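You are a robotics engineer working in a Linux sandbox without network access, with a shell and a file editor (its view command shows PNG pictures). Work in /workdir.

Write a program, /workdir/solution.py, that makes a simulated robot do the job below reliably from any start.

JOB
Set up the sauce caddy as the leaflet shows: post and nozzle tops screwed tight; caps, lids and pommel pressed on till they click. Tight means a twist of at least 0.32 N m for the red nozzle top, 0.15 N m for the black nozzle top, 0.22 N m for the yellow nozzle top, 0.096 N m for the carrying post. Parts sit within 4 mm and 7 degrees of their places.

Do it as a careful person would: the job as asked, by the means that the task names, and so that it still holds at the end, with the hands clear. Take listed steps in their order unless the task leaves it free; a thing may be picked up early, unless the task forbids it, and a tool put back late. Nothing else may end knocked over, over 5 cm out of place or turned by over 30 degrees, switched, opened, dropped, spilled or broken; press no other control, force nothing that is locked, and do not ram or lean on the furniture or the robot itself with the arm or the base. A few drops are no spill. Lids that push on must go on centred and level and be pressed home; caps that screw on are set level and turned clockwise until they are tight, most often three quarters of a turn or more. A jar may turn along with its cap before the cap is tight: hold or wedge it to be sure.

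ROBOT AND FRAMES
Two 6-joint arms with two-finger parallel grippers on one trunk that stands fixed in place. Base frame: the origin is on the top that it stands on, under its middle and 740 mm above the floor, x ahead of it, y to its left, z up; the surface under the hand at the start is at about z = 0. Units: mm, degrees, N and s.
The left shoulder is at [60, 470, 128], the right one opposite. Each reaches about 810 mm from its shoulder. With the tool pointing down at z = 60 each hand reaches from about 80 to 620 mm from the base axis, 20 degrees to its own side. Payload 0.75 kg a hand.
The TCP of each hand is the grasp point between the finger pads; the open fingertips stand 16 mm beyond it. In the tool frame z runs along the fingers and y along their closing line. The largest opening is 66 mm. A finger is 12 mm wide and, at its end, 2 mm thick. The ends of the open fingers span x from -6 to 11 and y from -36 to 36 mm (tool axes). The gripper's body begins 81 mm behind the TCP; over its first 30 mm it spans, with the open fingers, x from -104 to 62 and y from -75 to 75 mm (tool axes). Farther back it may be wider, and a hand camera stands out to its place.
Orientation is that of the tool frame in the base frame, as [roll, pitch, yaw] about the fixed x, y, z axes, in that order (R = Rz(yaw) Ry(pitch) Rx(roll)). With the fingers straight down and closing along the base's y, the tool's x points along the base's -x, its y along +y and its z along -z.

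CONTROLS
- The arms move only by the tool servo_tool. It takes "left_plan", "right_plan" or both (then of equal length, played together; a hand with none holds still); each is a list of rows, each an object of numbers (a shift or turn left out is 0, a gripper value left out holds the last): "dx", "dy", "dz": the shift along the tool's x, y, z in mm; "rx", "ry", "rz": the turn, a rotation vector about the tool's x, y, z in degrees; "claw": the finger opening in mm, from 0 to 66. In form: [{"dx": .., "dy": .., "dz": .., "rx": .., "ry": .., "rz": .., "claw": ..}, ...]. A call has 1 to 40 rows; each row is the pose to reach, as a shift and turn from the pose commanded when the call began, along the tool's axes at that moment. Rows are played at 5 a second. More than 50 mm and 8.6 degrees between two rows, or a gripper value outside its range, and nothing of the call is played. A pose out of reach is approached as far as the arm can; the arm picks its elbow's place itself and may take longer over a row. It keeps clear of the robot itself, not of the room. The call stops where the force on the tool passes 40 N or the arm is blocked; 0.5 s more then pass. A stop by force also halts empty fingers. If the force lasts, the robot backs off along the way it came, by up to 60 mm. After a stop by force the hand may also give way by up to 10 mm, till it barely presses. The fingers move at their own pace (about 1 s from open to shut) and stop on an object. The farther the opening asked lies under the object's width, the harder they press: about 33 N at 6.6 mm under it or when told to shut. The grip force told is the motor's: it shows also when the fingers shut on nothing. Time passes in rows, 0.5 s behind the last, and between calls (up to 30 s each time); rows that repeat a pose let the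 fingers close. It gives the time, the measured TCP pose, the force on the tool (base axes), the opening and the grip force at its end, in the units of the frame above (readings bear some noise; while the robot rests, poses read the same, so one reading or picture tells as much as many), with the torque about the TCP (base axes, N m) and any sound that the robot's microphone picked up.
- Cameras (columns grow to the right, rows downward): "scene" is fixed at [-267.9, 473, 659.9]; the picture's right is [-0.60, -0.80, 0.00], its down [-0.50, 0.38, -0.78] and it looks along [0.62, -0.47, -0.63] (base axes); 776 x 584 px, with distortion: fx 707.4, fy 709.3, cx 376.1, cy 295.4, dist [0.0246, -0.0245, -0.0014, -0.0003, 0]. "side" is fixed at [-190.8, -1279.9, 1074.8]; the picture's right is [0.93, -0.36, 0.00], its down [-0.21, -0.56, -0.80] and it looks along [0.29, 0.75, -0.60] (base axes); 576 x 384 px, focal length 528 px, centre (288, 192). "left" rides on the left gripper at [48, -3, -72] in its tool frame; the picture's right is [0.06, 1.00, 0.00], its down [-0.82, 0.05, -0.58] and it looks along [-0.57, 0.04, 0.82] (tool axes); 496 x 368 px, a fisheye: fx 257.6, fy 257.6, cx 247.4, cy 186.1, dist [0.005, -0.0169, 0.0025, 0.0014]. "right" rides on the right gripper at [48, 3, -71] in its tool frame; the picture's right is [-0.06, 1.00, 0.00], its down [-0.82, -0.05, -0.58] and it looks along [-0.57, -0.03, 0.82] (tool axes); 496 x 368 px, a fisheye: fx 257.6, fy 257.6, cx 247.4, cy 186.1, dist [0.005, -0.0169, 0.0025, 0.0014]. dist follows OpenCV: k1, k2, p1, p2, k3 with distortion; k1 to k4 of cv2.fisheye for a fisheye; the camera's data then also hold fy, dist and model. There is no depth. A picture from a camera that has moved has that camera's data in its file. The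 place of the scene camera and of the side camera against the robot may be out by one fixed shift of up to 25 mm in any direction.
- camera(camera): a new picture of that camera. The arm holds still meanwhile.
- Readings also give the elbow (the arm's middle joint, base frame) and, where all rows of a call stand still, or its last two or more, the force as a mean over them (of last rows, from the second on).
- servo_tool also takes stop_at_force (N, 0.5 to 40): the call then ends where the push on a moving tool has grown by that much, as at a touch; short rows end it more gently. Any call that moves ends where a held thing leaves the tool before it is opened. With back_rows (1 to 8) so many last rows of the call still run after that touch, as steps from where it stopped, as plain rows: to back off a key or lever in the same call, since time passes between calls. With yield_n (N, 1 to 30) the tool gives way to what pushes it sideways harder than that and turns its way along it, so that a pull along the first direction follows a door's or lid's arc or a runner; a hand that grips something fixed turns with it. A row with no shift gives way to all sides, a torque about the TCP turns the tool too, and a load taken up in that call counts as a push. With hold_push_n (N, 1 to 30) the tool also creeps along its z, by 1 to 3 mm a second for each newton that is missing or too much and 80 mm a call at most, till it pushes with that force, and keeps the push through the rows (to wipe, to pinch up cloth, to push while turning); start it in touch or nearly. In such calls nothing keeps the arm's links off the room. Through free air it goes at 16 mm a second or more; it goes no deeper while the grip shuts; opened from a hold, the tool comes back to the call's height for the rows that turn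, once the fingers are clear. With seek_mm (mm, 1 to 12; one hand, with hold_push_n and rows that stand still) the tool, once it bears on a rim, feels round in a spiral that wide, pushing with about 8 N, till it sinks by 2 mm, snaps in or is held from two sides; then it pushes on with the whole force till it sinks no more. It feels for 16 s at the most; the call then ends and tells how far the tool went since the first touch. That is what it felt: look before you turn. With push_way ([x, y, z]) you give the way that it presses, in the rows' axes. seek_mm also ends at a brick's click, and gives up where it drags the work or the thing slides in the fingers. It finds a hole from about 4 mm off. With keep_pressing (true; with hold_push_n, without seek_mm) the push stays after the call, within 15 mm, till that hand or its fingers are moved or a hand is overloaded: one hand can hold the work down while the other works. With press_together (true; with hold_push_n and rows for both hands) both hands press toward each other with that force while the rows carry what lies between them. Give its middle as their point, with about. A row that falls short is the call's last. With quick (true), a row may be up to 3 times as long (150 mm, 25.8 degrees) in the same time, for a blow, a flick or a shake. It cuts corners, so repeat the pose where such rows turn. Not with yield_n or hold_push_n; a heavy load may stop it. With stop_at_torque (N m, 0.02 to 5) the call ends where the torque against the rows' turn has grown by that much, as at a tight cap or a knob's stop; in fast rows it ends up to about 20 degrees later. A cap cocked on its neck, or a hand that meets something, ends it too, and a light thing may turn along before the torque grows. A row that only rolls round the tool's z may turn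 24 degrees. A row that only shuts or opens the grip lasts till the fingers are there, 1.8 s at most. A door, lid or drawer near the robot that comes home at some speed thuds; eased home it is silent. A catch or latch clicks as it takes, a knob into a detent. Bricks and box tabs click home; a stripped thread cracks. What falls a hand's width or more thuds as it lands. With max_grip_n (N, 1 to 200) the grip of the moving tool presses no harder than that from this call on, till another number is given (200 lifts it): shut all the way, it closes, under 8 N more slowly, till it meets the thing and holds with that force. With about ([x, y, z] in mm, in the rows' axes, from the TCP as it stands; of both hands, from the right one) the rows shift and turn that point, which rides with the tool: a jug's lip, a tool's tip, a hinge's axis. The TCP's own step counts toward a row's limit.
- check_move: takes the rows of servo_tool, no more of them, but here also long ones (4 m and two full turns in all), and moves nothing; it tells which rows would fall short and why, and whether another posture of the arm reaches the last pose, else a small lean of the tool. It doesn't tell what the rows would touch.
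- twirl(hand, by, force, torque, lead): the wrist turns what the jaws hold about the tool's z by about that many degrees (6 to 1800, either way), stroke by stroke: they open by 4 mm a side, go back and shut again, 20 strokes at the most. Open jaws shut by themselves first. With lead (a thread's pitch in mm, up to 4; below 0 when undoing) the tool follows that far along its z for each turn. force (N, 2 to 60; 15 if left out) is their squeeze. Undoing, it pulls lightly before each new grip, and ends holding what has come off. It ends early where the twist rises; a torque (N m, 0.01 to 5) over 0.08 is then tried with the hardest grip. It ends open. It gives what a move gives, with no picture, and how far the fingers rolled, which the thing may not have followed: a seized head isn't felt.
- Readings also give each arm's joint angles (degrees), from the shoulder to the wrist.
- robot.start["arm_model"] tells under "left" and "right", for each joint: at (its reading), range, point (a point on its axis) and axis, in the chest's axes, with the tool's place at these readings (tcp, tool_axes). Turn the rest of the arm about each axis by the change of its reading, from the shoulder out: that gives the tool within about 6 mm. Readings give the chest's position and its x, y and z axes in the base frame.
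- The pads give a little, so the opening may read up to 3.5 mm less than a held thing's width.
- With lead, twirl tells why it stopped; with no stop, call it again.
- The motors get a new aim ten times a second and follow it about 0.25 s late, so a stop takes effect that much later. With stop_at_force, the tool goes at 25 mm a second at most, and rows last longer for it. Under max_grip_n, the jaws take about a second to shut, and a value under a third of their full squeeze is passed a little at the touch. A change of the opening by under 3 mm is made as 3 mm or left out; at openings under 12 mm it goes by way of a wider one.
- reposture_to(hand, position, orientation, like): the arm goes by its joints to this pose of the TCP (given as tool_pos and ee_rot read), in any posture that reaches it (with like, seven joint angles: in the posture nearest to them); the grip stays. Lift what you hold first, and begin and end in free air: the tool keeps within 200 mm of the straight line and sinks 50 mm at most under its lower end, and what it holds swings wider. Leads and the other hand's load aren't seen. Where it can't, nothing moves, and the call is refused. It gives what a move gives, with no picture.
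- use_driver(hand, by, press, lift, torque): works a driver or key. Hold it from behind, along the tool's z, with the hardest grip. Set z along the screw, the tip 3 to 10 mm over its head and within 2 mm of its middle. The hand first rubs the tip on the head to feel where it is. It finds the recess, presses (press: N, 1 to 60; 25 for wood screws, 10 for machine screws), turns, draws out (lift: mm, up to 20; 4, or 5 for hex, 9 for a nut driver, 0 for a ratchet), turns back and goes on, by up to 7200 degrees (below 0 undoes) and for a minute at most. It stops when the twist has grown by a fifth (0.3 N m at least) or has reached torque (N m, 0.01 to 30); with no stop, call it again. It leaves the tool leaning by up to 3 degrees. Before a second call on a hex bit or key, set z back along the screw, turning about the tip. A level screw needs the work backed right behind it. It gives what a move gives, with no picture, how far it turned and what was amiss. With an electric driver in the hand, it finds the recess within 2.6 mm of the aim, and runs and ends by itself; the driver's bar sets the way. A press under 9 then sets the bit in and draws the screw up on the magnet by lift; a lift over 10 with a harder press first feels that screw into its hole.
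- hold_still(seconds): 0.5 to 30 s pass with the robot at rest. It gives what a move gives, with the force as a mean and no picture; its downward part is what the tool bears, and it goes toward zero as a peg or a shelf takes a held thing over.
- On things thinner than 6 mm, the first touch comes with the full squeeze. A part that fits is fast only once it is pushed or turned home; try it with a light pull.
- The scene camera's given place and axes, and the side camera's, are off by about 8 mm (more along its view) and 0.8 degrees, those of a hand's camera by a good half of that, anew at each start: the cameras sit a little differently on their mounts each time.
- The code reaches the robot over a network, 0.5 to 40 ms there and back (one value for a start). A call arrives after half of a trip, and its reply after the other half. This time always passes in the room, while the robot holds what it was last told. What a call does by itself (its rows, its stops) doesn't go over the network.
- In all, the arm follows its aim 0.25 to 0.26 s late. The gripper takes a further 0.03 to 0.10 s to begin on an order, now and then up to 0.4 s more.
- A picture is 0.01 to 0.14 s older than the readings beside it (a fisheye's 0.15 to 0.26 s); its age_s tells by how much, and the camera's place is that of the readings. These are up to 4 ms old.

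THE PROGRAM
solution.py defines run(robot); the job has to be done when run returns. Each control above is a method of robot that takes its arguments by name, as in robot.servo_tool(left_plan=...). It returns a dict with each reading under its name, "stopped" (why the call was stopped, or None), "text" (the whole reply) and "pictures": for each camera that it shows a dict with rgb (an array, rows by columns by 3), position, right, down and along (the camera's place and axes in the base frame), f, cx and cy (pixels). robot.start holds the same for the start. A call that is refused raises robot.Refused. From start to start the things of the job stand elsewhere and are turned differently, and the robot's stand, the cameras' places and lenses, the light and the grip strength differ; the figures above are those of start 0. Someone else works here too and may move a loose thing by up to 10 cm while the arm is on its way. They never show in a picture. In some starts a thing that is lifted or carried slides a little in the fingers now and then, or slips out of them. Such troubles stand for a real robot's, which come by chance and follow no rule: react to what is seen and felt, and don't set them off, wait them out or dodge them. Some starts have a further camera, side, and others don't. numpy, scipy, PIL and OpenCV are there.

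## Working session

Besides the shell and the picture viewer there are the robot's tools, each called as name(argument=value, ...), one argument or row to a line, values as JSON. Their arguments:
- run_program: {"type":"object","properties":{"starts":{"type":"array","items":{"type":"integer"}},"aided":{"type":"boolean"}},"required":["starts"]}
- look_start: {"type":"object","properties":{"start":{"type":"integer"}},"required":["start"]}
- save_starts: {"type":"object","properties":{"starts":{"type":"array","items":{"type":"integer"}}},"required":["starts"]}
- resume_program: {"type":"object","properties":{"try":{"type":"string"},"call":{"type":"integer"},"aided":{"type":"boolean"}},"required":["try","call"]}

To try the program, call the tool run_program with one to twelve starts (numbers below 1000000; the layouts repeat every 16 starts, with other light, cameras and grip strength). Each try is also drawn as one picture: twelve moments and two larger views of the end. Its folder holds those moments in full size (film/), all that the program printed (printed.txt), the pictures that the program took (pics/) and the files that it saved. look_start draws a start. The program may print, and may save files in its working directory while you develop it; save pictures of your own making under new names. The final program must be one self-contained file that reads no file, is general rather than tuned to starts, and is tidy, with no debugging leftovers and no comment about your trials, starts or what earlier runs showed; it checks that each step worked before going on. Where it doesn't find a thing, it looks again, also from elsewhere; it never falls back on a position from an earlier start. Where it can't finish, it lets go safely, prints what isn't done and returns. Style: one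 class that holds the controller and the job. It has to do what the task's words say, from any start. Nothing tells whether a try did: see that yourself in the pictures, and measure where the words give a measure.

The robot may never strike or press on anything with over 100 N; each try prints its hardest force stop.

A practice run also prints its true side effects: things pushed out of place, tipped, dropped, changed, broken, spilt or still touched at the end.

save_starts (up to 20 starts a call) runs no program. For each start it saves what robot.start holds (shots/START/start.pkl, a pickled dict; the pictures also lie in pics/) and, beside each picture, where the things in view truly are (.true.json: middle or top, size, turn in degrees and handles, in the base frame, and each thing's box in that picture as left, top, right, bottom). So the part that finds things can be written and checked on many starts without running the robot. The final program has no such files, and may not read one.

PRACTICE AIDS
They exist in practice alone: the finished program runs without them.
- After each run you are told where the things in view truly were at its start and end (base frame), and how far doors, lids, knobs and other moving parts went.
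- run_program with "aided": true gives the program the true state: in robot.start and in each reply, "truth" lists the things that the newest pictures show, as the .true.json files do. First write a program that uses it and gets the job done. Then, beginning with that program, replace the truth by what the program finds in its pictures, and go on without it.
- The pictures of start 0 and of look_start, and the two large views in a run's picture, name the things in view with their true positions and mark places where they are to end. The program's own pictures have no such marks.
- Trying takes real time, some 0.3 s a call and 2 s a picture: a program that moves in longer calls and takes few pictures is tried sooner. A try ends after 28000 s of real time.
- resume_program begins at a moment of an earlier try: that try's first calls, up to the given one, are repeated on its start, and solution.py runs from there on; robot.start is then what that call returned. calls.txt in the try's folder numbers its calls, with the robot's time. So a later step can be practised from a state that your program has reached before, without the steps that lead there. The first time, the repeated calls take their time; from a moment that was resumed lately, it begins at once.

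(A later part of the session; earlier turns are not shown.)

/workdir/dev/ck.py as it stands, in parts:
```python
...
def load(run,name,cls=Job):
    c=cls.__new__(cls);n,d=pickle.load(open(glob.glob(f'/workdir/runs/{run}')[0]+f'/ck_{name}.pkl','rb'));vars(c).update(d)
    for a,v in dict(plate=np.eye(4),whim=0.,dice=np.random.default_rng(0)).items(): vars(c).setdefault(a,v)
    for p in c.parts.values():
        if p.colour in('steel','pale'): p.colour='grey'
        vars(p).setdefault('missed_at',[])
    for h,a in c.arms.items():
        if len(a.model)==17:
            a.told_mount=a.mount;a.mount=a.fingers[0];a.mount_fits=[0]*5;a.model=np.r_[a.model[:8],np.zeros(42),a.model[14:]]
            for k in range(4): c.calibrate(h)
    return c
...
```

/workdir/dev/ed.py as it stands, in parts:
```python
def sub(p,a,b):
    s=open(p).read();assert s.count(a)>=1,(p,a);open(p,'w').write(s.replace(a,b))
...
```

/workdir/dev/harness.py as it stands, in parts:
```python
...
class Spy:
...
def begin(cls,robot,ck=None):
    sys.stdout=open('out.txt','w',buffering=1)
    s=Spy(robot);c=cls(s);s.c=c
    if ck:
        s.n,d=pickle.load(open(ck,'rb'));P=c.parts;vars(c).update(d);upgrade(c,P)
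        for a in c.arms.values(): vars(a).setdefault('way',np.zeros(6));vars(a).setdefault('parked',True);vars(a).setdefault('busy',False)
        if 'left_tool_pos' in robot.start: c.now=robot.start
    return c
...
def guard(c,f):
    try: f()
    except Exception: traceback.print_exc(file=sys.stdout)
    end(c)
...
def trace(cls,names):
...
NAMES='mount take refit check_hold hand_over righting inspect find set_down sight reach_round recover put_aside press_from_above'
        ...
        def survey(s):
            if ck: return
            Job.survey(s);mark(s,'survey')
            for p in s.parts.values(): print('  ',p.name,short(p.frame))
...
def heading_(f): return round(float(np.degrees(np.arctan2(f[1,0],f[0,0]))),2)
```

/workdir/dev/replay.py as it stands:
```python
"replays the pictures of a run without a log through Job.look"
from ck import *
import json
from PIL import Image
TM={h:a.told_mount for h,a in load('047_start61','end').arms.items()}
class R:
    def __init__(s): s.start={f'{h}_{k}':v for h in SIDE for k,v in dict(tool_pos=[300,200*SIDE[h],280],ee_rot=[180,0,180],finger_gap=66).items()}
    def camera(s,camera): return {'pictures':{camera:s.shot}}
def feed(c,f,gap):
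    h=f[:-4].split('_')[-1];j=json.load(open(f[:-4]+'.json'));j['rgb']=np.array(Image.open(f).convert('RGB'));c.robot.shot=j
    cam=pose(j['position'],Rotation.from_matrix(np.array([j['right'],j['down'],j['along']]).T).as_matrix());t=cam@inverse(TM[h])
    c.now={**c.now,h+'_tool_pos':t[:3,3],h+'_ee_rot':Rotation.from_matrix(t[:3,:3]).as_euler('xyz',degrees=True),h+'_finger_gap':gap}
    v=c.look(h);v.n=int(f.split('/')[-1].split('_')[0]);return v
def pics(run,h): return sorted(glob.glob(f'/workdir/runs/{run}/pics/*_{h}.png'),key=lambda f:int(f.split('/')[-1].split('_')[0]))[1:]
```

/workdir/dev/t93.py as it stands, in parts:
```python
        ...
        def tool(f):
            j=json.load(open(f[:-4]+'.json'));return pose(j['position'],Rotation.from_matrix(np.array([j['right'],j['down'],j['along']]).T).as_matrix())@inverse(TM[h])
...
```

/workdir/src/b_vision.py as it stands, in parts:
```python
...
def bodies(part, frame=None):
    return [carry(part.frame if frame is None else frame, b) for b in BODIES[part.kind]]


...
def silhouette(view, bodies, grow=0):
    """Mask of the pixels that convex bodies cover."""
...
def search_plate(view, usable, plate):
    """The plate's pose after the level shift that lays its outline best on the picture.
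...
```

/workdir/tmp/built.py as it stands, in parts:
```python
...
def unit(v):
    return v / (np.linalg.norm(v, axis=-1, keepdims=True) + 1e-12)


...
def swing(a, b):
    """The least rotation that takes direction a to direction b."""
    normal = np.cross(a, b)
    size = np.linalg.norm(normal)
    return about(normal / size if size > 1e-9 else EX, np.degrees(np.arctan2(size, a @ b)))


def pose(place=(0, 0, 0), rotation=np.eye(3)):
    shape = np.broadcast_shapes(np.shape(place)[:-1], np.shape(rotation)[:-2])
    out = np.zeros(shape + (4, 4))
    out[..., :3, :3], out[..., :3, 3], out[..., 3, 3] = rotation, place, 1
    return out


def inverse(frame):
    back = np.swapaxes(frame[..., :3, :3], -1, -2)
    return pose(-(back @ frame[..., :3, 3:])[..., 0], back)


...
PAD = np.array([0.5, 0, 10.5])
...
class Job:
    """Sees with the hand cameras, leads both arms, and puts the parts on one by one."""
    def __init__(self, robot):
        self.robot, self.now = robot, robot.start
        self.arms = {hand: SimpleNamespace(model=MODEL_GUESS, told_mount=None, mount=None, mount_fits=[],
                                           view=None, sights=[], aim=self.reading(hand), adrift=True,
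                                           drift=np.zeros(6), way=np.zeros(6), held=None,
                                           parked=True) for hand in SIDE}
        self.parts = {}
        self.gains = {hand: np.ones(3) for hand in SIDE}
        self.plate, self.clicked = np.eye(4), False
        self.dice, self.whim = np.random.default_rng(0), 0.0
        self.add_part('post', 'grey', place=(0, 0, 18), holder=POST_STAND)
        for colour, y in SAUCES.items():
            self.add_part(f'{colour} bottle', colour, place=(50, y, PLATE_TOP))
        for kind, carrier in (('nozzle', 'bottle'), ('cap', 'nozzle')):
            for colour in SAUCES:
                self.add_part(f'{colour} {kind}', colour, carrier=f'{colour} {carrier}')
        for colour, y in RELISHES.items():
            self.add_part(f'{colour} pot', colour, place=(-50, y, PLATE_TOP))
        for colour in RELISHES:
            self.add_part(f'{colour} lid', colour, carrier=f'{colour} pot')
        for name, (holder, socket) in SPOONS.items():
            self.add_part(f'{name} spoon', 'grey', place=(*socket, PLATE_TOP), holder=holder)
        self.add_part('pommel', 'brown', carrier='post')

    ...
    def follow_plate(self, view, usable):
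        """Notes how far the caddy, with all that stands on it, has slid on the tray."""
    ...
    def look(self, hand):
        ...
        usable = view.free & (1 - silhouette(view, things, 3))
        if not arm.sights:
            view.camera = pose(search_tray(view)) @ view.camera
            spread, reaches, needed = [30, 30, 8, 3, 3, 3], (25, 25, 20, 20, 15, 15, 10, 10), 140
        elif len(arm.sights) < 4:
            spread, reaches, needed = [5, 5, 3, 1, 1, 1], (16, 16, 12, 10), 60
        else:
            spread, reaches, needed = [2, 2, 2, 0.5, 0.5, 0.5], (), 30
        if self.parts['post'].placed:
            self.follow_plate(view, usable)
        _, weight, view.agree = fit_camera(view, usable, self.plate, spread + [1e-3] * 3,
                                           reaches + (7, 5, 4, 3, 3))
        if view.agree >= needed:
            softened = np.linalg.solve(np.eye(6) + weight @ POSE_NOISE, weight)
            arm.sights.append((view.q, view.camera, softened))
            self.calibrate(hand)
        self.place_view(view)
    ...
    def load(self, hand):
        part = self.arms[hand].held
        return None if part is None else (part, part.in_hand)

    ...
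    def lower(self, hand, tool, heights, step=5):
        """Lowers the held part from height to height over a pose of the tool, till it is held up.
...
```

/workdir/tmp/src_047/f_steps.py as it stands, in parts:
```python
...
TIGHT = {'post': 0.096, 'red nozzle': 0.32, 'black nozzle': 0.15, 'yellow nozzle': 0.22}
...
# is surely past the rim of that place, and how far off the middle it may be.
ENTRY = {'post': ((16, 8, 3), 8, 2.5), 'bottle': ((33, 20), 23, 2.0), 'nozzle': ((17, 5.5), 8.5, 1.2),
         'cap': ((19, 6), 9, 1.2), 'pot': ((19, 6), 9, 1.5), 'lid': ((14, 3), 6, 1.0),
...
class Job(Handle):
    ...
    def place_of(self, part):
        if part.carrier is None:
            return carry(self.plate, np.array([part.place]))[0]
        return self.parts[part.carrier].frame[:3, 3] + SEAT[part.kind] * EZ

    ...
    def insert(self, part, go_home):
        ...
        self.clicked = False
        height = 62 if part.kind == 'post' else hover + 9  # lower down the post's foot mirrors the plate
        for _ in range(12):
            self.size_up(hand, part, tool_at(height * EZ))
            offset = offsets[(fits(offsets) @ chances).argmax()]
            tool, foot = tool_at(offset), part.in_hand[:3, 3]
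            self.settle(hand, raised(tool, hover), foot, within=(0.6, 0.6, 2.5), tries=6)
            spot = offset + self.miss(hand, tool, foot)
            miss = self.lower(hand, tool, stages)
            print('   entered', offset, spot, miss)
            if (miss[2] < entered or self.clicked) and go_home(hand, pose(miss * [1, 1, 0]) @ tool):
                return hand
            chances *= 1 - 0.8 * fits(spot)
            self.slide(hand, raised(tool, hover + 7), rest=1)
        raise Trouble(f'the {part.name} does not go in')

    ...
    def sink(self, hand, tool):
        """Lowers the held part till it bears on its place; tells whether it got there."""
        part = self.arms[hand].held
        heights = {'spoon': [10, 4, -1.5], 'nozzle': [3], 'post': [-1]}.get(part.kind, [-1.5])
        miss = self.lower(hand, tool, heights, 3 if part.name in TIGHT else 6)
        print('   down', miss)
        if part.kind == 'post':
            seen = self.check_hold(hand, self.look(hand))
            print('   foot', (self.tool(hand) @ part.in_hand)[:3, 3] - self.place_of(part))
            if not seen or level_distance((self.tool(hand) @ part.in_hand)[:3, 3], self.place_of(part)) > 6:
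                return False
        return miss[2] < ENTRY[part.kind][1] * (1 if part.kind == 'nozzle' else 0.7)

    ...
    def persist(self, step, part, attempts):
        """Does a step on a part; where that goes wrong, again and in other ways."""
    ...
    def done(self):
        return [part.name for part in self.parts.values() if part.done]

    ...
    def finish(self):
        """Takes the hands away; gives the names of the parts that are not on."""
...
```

View /workdir/tmp/a.png

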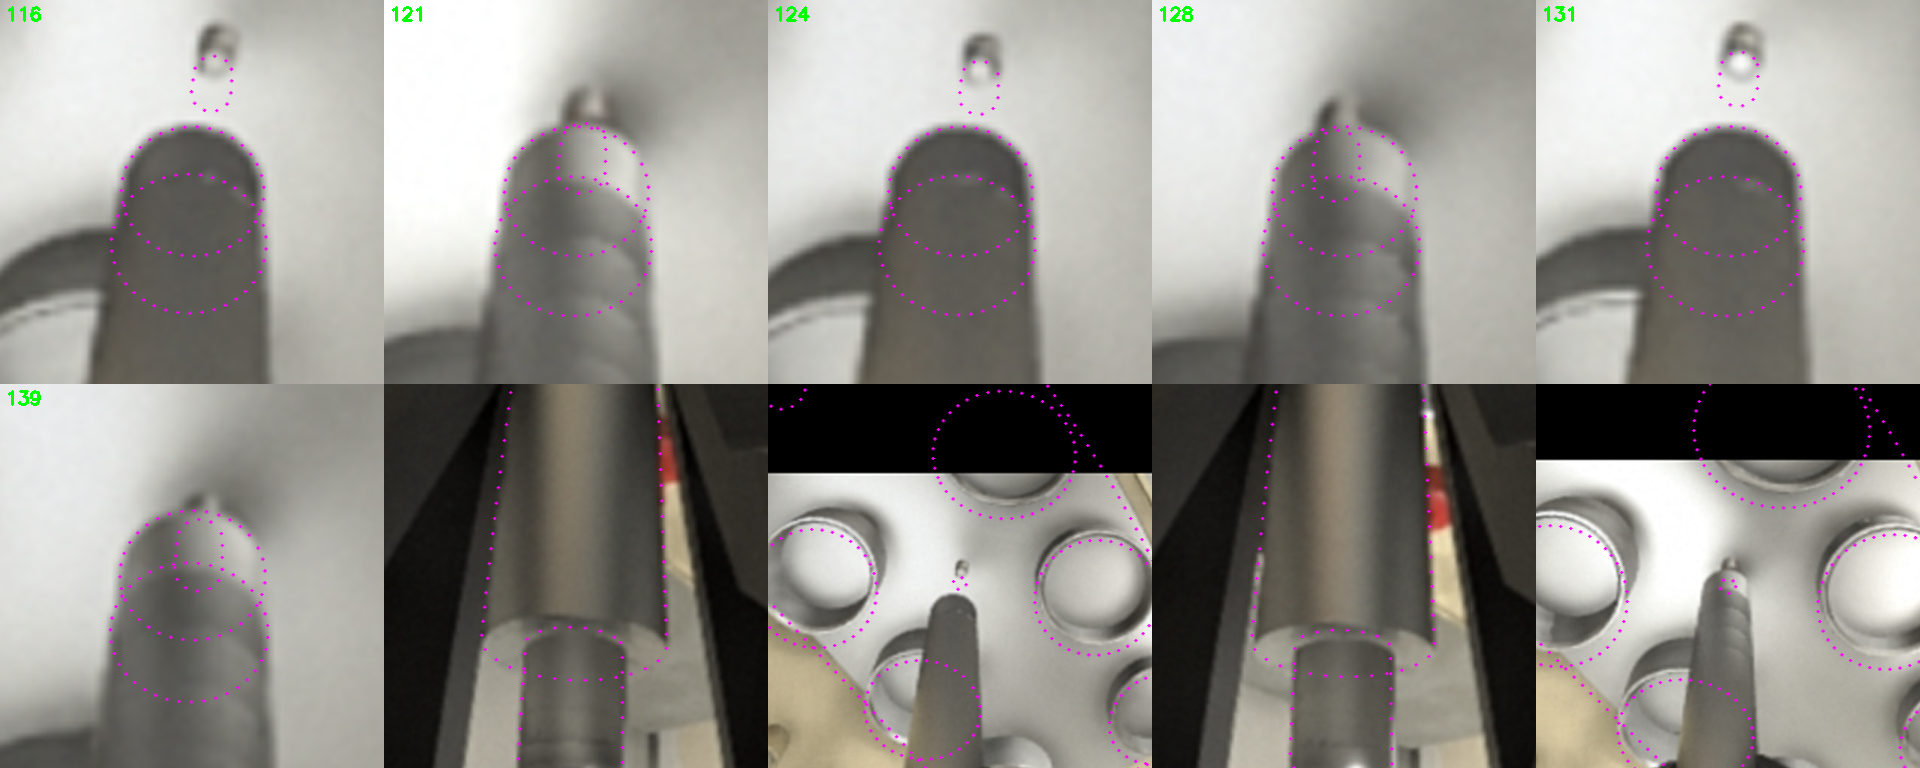

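```bash
cd /workdir/dev && export OMP_NUM_THREADS=1 OPENBLAS_NUM_THREADS=1 && cat > t101.py <<'E'
from replay import *
from harness import heading_
c=load('047_start61','end');p=c.parts['post']
for q in c.parts.values(): q.frame=None;q.placed=False
P=[o for k in('posts3_0','posts3_1') for o in pickle.load(open(f'../tmp/{k}.pkl','rb'))];row=''
for name,v,old in P:
    if np.hypot(*(v.tool@old)[:2,3])>50: continue
    c.plate=np.eye(4);usable=v.free&(1-silhouette(v,bodies(p,v.tool@old),3));keep=v.camera
    r=search_plate(v,usable,c.plate);c.follow_plate(v,usable);v.camera=keep
    print(f'{name:10} z{(v.tool@old)[2,3]:3.0f}', 'none' if r is None else f'{c.plate[:2,3]} {heading_(c.plate)}',end=' | ' if (v.tool@old)[2,3]>50 and '73' not in name else '\n')
# the same series with tracking from the first lift on
c=Job(R());p=c.parts['post'];h='right'
for f in pics('048_start73',h):
    n=int(f.split('/')[-1].split('_')[0])
    if n>281: break
    held=123<=n<=217 or n>=258
    if n in(123,258):
        g=pose(-PAD)@inverse(v.tool)@p.stand;g=pose(rotation=swing(g[:3,2],unit(g[:3,2]*[1,0,1])))@g;g[1,3]=0;p.in_hand=pose(PAD)@g;c.arms[h].held=p
    if n==249: p.in_hand=None;c.arms[h].held=None
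    p.placed=n>=133;keep=p.frame
    v=feed(c,f,16.5 if held else 40 if n in(117,119,252,254) else 66);p.frame=keep
    if n>120: print(n,v.agree,c.plate[:2,3],heading_(c.plate))
E
python t101.py
```

```text
47_61:119  z 77 [ 0.1 -0.2] 0.04 | 47_61:129  z 18 [0.2 0.8] 0.08
47_62:91   z 81 [ 0. -0.] -0.01 | 47_62:96   z 21 [-0.2  0.1] 0.05
47_63:137  z 77 [0.1 0.4] 0.05 | 47_63:147  z 23 [ 0.1 -0.3] 0.08
47_64:112  z 78 [0.2 0. ] 0.03 | 47_64:118  z 22 [-0.1 -0.4] 0.05
47_65:132  z 82 [0.1 0.3] 0.04 | 47_65:138  z 20 [0.  0.1] 0.08
47_66:156  z 79 [-0.2  0.3] -0.18 | 47_66:161  z 24 [-0.1  0.1] -0.12
47_67:125  z 78 [-0.   0.4] 0.04 | 47_67:132  z 19 [-0.4  0.3] 0.1
47_68:148  z 80 [ 0.1 -0.1] 0.02 | 47_68:158  z 22 [-0.3  0.2] 0.09
47_69:84   z 80 [0.  2.5] 0.07 | 47_69:94   z 20 [-0.2  0.1] 0.04
47_70:122  z 79 [-0.  0.] -0.08 | 47_70:128  z 21 [-0.  0.] -0.0
47_71:54   z 76 [0.  0.3] 0.06 | 47_71:61   z 80 [-0.   0.7] 0.03 | 47_71:71   z 23 [-0.   0.3] 0.1
47_72:137  z 79 [0.1 0.1] 0.05 | 47_72:147  z 19 [0.1 0.4] 0.01
48_73:125  z 80 [ 0.1 -0.1] -0.08
48_73:133  z 20 [0.  0.1] -0.08
48_73:136  z 80 [-1.5 -2.3] -0.43
48_73:142  z 81 [-1.4 -2.4] -0.42
48_73:153  z 77 [-1.3 -2.3] -0.42
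48_73:158  z 78 [-1.3 -1.2] -0.42
48_73:169  z 81 [-1.3 -1.5] -0.34
48_73:177  z 79 [-1.2 -1. ] -0.38
48_73:182  z 78 [-1.1 -0.5] -0.36
48_73:193  z 78 [-1.1 -0.6] -0.39
48_73:203  z 77 [-1.  -0.5] -0.33
48_73:212  z 79 [-0.9 -0.3] -0.33
48_73:217  z 79 [-0.8 -0.1] -0.3
48_73:260  z 77 [-1.2  0. ] -0.26
48_73:267  z 20 [-1.1  0. ] -0.34
48_73:270  z 83 [-1.2  0.1] -0.31
48_73:276  z 76 [-1.2 -0.1] -0.26
48_73:281  z 21 [-1.1  0. ] -0.22
48_74:165  z 80 [0.1 0.2] 0.04 | 48_74:174  z 19 [-0.   0.5] 0.08
48_75:106  z 81 [ 0.  -0.1] -0.07 | 48_75:117  z 20 [-0.1 -0.2] -0.06
48_76:133  z 76 [ 0.1 -0.2] -0.03 | 48_76:143  z 21 [-0.1 -0. ] -0.03
48_77:143  z 80 [ 0.1 -0. ] 0.04 | 48_77:152  z 19 [ 0.  -0.4] 0.12
48_78:139  z 76 [0.2 0.4] -0.07 | 48_78:150  z 22 [-0.1  0.2] -0.06
48_79:173  z 77 [0.2 0.3] -0.04
48_79:181  z 22 [0.2 0.2] 0.03
48_80:136  z 79 [ 0.2 -0. ] 0.04 | 48_80:147  z 22 [ 0. -0.] 0.06
48_81:159  z 80 [0.1 0.1] 0.06 | 48_81:166  z 23 [-0.1  0.3] 0.04
48_82:159  z 81 [ 0.1 -0.1] 0.01 | 48_82:169  z 21 [-0.1 -0.1] 0.01
48_83:150  z 78 [-0.1  0.2] 0.03 | 48_83:158  z 20 [ 0. -0.] 0.14
48_84:162  z 86 [ 0.1 -0.7] 0.03 | 48_84:171  z 22 [-0.1 -0.2] 0.08
123 100 [0. 0.] 0.0
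125 137 [0. 0.] 0.0
133 118 [0.  0.1] -0.09
136 139 [-1.5 -3.1] -0.45
142 137 [-1.5 -3.3] -0.48
153 135 [-1.5 -3.4] -0.5
158 134 [-1.5 -3.3] -0.51
169 131 [-1.5 -3.6] -0.42
177 130 [-1.4 -3.4] -0.5
182 127 [-1.5 -2.9] -0.47
193 126 [-1.5 -3. ] -0.51
203 123 [-1.5 -3.2] -0.51
212 125 [-1.5 -3.2] -0.5
217 122 [-1.5 -3. ] -0.48
249 132 [-1.2 -3.2] -0.46
252 102 [-1.7 -3.1] -0.48
254 61 [-1.7 -3.1] -0.48
258 74 [-1.7 -3.1] -0.48
260 117 [-1.6 -3.3] -0.47
267 97 [-1.6 -3.3] -0.53
270 116 [-1.6 -3.3] -0.52
276 116 [-1.6 -3.3] -0.46
281 98 [-1.8 -3.3] -0.44
```

```bash
cd /workdir/dev && export OMP_NUM_THREADS=1 OPENBLAS_NUM_THREADS=1 && grep -n "clicked = np.eye\|self.plate, self.clicked\|parts\['post'\].placed" ../src/*.py; grep -n -A26 "    def insert" ../src/f_steps.py | tail -16; cat > e93.py <<'E'
from ed import *
sub(S,"self.plate, self.clicked = np.eye(4), False","self.plate, self.plate_touched, self.clicked = np.eye(4), False, False")
sub(S,"if self.parts['post'].placed:","if self.plate_touched:")
sub(J,"            miss = self.lower(hand, tool, stages)\n","            miss, self.plate_touched = self.lower(hand, tool, stages), True\n")
E
python e93.py; sed -i "s/dict(plate=np.eye(4),whim=0./dict(plate=np.eye(4),plate_touched=True,whim=0./" ck.py
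awk '/>mount black bottle/,/MARK black_bottle/' ../runs/047_start69/out.txt | grep -v "hold bottle" | cut -c1-170
```

```text
../src/c_sense.py:54:        self.plate, self.clicked = np.eye(4), False
../src/c_sense.py:183:        if self.parts['post'].placed:
80-        def fits(spots):
81-            return np.exp(-(level_distance(spots[..., None, :], offsets) / play) ** 4)
82-
83-        def tool_at(offset):
84-            return pose(self.place_of(part) + offset, goal[:3, :3]) @ inverse(part.in_hand)
85-
86-        self.clicked = False
87-        height = 62 if part.kind == 'post' else hover + 9  # lower down the post's foot mirrors the plate
88-        for _ in range(12):
89-            self.size_up(hand, part, tool_at(height * EZ))
90-            offset = offsets[(fits(offsets) @ chances).argmax()]
91-            tool, foot = tool_at(offset), part.in_hand[:3, 3]
92-            self.settle(hand, raised(tool, hover), foot, within=(0.6, 0.6, 2.5), tries=6)
93-            spot = offset + self.miss(hand, tool, foot)
94-            miss = self.lower(hand, tool, stages)
95-            print('   entered', offset, spot, miss)
>mount black bottle [181] t=322.5
  >take black bottle {cost=7.29 hand=left grip=<[-2.7  2.7 85.8] z[ 16.5 -16.5 -52.3]> gap=66.00 goal=<[49.1 39.5 15. ] z[-0.  -0.  57.3]>} [181] t=322.5
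    refit black bottle -> True 0.80 <[109.9 318.    9.2] z[ 0.   0.  57.3]> [184]
    refit black bottle -> True 0.80 <[109.2 317.7   7.8] z[ 0.   0.  57.3]> [186]
  take black bottle -> True  [190]
   hold black bottle 0.68
  check_hold left -> True <[23.1 -0.1 81.4] z[-19.6  -0.2 -53.8]> [192]
   entered [0. 0. 0.] [ 0.2  0.4 34.3] [ 1.2 -2.3 26. ]
   hold black bottle 0.64
  check_hold left -> True <[23.9  0.1 81.1] z[-19.6  -0.2 -53.8]> [200]
   entered [-0.7 -0.7  0. ] [ 0.3 -1.7 35.6] [ 0.6 -0.2 25.7]
   hold black bottle 0.67
  check_hold left -> True <[24.6  0.2 80.5] z[-19.6  -0.2 -53.8]> [210]
   entered [-1.3  0.7  0. ] [-1.7  1.  32.1] [ 0.8 -1.9 26.1]
   hold black bottle 0.72
  check_hold left -> True <[25.5  0.2 79.9] z[-19.6  -0.1 -53.8]> [216]
   entered [2.  0.7 0. ] [ 2.7 -0.2 33. ] [ 0.7 -2.8 30.7]
   hold black bottle 0.6
  check_hold left -> True <[27.1  0.4 83.2] z[-19.6  -0.1 -53.8]> [226]
   entered [-1.3 -1.3  0. ] [-0.9 -0.9 31.2] [-0.5 -1.6 26.8]
   hold black bottle 0.66
  check_hold left -> True <[27.2  0.4 82.8] z[-19.6  -0.1 -53.8]> [231]
   entered [0.7 2.  0. ] [ 0.2  2.  33.6] [ 0.1 -1.9 26.5]
   hold black bottle 0.66
  check_hold left -> True <[27.3  0.4 82.7] z[-19.6  -0.1 -53.8]> [238]
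   entered [-2.7 -1.3  0. ] [-2.9 -0.9 33.9] [ 3.5 -2.3 24.2]
   hold black bottle 0.66
  check_hold left -> True <[27.3  0.4 82.7] z[-19.6  -0.1 -53.8]> [248]
   entered [2. 2. 0.] [ 2.1  2.1 35.4] [-0.7 -3.  26.4]
   hold black bottle 0.66
  check_hold left -> True <[27.4  0.4 82.6] z[-19.6  -0.1 -53.8]> [253]
   entered [ 1.3 -2.7  0. ] [ 0.  -2.5 34.8] [ 0.2 -0.9 23.3]
   hold black bottle 0.65
  check_hold left -> True <[27.5  0.4 82.6] z[-19.6  -0.1 -53.8]> [263]
   entered [-2.   2.7  0. ] [-1.8  2.4 34.8] [ 1.3 -1.6 27.2]
   hold black bottle 0.66
  check_hold left -> True <[27.5  0.3 82.5] z[-19.6  -0.1 -53.8]> [271]
   entered [ 2.7 -2.   0. ] [ 2.7 -1.8 31.6] [-0.2 -2.1 22.4]
   down [-0.2 -1.4  2.1]
  refit black bottle -> True 0.70 <[49.6 39.8 15.4] z[ 0.  -0.  57.3]> [278]
MARK black_bottle call 278 t=418.6
```

```bash
cd /workdir && python - <<'E'
import re,glob,collections
D=collections.defaultdict(list)
for f in sorted(glob.glob('runs/04[237]_*/out.txt')):
    name=None
    for l in open(f):
        m=re.match(r'>mount (.*?) \[',l)
        if m: name=m.group(1);D[name.split()[-1]].append([]);cur=D[name.split()[-1]][-1]
        if l.strip().startswith('entered'):
            cur.append(float(re.findall(r'\[([^\]]*)\]',l)[-1].split()[-1]))
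import numpy as np
for k,v in D.items():
    v=[x for x in v if x]
    print(k,len(v),'tries',sorted(collections.Counter(map(len,v)).items()))
    print('   last',np.percentile([x[-1] for x in v],[0,10,50,90,100]).round(1),' failed',np.sort([y for x in v for y in x[:-1]]).round(0).astype(int).tolist())
E
```

```text
post 28 tries [(1, 22), (2, 4), (12, 2)]
   last [ 1.3  2.4  4.   5.8 13.3]  failed [6, 6, 7, 11, 11, 11, 11, 11, 11, 11, 11, 11, 12, 12, 12, 12, 12, 12, 12, 12, 12, 12, 12, 13, 13, 13]
bottle 78 tries [(1, 74), (2, 3), (11, 1)]
   last [17.6 19.1 20.8 22.3 23. ]  failed [23, 23, 23, 24, 24, 26, 26, 26, 26, 26, 27, 27, 31]
nozzle 78 tries [(1, 58), (2, 15), (3, 3), (4, 2)]
   last [4.5 4.9 5.9 7.4 8. ]  failed [9, 9, 10, 10, 10, 11, 11, 11, 11, 11, 11, 12, 12, 12, 12, 12, 12, 12, 12, 12, 12, 12, 12, 12, 12, 13, 13]
cap 78 tries [(1, 73), (2, 4), (3, 1)]
   last [3.6 4.7 6.6 8.2 8.8]  failed [9, 9, 9, 10, 10, 10]
pot 78 tries [(1, 68), (2, 9), (3, 1)]
   last [4.  5.3 6.4 7.7 9. ]  failed [9, 9, 9, 10, 10, 12, 12, 13, 13, 13, 14]
lid 78 tries [(1, 63), (2, 13), (4, 1), (5, 1)]
   last [1.3 2.  3.6 5.  5.9]  failed [6, 6, 6, 7, 7, 7, 7, 8, 8, 8, 8, 8, 8, 8, 8, 9, 9, 9, 9, 10]
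spoon 78 tries [(1, 69), (2, 7), (3, 2)]
   last [18.5 19.1 20.5 21.7 22.2]  failed [23, 28, 28, 28, 28, 28, 28, 29, 29, 32, 38]
pommel 26 tries [(1, 23), (2, 1), (3, 1), (4, 1)]
   last [2.7 3.  5.1 6.8 7.7]  failed [8, 8, 9, 10, 10, 10]
```

```bash
cd /workdir && for f in runs/04[2367]_*/out.txt; do awk '/>mount post/,/MARK post/' $f | grep -E "entered|down|does not" | sed -E 's/.*entered.*\[([^]]*)\]$/E[\1]/; s/ +down /D/' | tr -s ' ' | tr '\n' ' ' | cut -c1-330 | sed "s|^|${f:5:12} |"; echo; done | grep -v '^$'
```

```text
042_start46/ E[0.2 1. 6.4] E[-0.6 0.6 4.1] D[1.1 1.3 3.8] 
042_start48/ E[0.4 0.5 4.5] D[-0. -0.6 1.5] 
043_start33/ E[ 1. -0.5 2.5] D[0.2 0.4 2.6] 
043_start34/ E[ 0.2 0.9 11.8] E[ 1. 1.9 11.9] E[ 1. 2.9 11.8] E[ 2.5 2.4 12. ] E[ 1.2 0.7 12. ] E[ 0.9 2.2 12.4] E[ 1.6 2.5 12.1] E[ 0.2 2.3 12.2] E[ 0.2 1.4 12.9] E[ 1.5 3.7 13.3] E[ 1.9 3.8 13.4] E[ 1. 2.6 13.3] !mount post Trouble('the post does not go in') [232] post: the post does not go in E[ 2.8 5.4 10.9] E[1.3 2.7 7. ] E[ 0.3 4.3 11.
043_start35/ E[-0.5 -0.8 4.1] D[1.2 0.1 2. ] 
043_start36/ E[ 0.6 -0.2 2.2] D[0.1 0.4 0.3] 
043_start37/ E[ 1.3 -0.9 4. ] D[-1.7 -0. 1. ] 
043_start38/ E[ 0. 1. 11.8] E[-0.4 0.2 3.2] D[0.6 0.4 1.8] 
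043_start39/ E[-0.1 0.3 3.4] D[ 0.8 -0.5 1.3] 
043_start40/ E[1. 0.8 3.9] D[0.1 1.6 1.9] 
043_start41/ E[0.1 0.3 6.1] E[-1.2 0.9 2.8] D[0.1 0.5 2.8] 
043_start42/ E[ 0.4 -0.5 3.5] D[-0.1 1.1 2.2] 
043_start43/ E[-0.7 1.4 1.3] D[ 0.1 -0. 1.3] 
043_start44/ E[-0.3 -0.1 4.8] D[0. 0.4 2.5] 
046_start33/ E[ 1.4 -1. 1.2] D[0.1 0.1 1.2] 
046_start34/ E[0. 0. 5.6] D[ 0.6 -0.3 3.2] 
046_start35/ E[-1.2 0.3 4.3] D[0.6 0.6 4.2] 
046_start37/ E[-0.1 0.4 2.9] D[0.3 0.5 1.6] 
046_start38/ E[0.5 0.5 3.3] D[0.3 0.6 3.3] E[ 0.8 1. 12.8] E[ 1.5 7. 12.8] E[ 1.9 3.5 12.9] E[ 1.2 2.4 13.3] E[ 2.9 4.4 13.6] E[-0.7 1.4 12. ] E[ 3.3 3.1 13.1] E[0.7 0.5 3.1] D[ 0.7 1.1 -0.6] 
046_start39/ E[-0. 0. 1.7] D[-0.2 0.3 1.7] 
046_start40/ E[0.2 1.3 3.8] D[ 1.2 -1.6 2.1] 
046_start41/ E[0.4 0.5 3.6] D[0.4 0.7 3.8] 
046_start51/ E[0.8 0.2 4.6] D[-0. -0.1 2.2] 
047_start61/ E[1. 1.9 6.1] D[-0.3 -1. 0.2] 
047_start62/ E[-0.1 0.2 4.2] D[0.2 1.5 3. ] 
047_start63/ E[-0.5 0.9 4.6] D[0.1 0.2 4.6] 
047_start64/ E[ 0.5 -0.2 3.8] D[0.1 0.2 3.8] 
047_start65/ E[-0.4 0.1 3.5] D[0.1 0.7 2.2] 
047_start66/ E[0.1 0.6 5.7] D[ 0.1 -0. 5.6] 
047_start67/ E[-0.4 -0.7 1.6] D[0.2 0.9 0.8] 
047_start68/ E[-0.9 0.3 4.3] D[0.6 0.3 3.6] 
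047_start69/ E[-0.9 -1.2 4. ] D[0.9 1.2 2.5] 
047_start70/ E[-0.3 0.2 4.4] D[-0. 0.1 3.1] 
047_start71/ E[-0.6 0.1 11.3] E[-1.2 1.1 4.8] D[0.2 0.6 4.8] 
047_start72/ E[ 0.1 -0.1 3. ] D[ 0. -0.1 0.7] 
```

```bash
cd /workdir/dev && export OMP_NUM_THREADS=1 OPENBLAS_NUM_THREADS=1 && cat > e94.py <<'E'
from ed import *
sub(J,"(1 if part.kind == 'nozzle' else 0.7)","(1 if part.name in TIGHT else 0.7)")
sub(J,"'bottle': ((33, 20), 23, 2.0)","'bottle': ((33, 18), 23, 2.0)")
E
python e94.py; cat > ../solution.py <<'E'
import sys; sys.path[:0]=['/workdir/src','/workdir/dev']
from f_steps import *
from harness import *
def run(robot):
    class X(Job):
        def sink(s,hand,tool):
            r=Job.sink(s,hand,tool);p=s.arms[hand].held;s.k=getattr(s,'k',0)+r
            print('SINK',r,(s.tool(hand)@p.in_hand)[:3,3]-s.place_of(p),'plate',s.plate[:2,3])
            return r and (s.k>1 or p.kind!='post')
    c=begin(trace(X,NAMES),robot)
    def go():
        c.survey();c.persist(c.mount,c.parts['post'],3);print('DONE',c.done(),'plate',c.plate[:2,3]);c.finish()
    guard(c,go)
E
```

```text
(no output)
```

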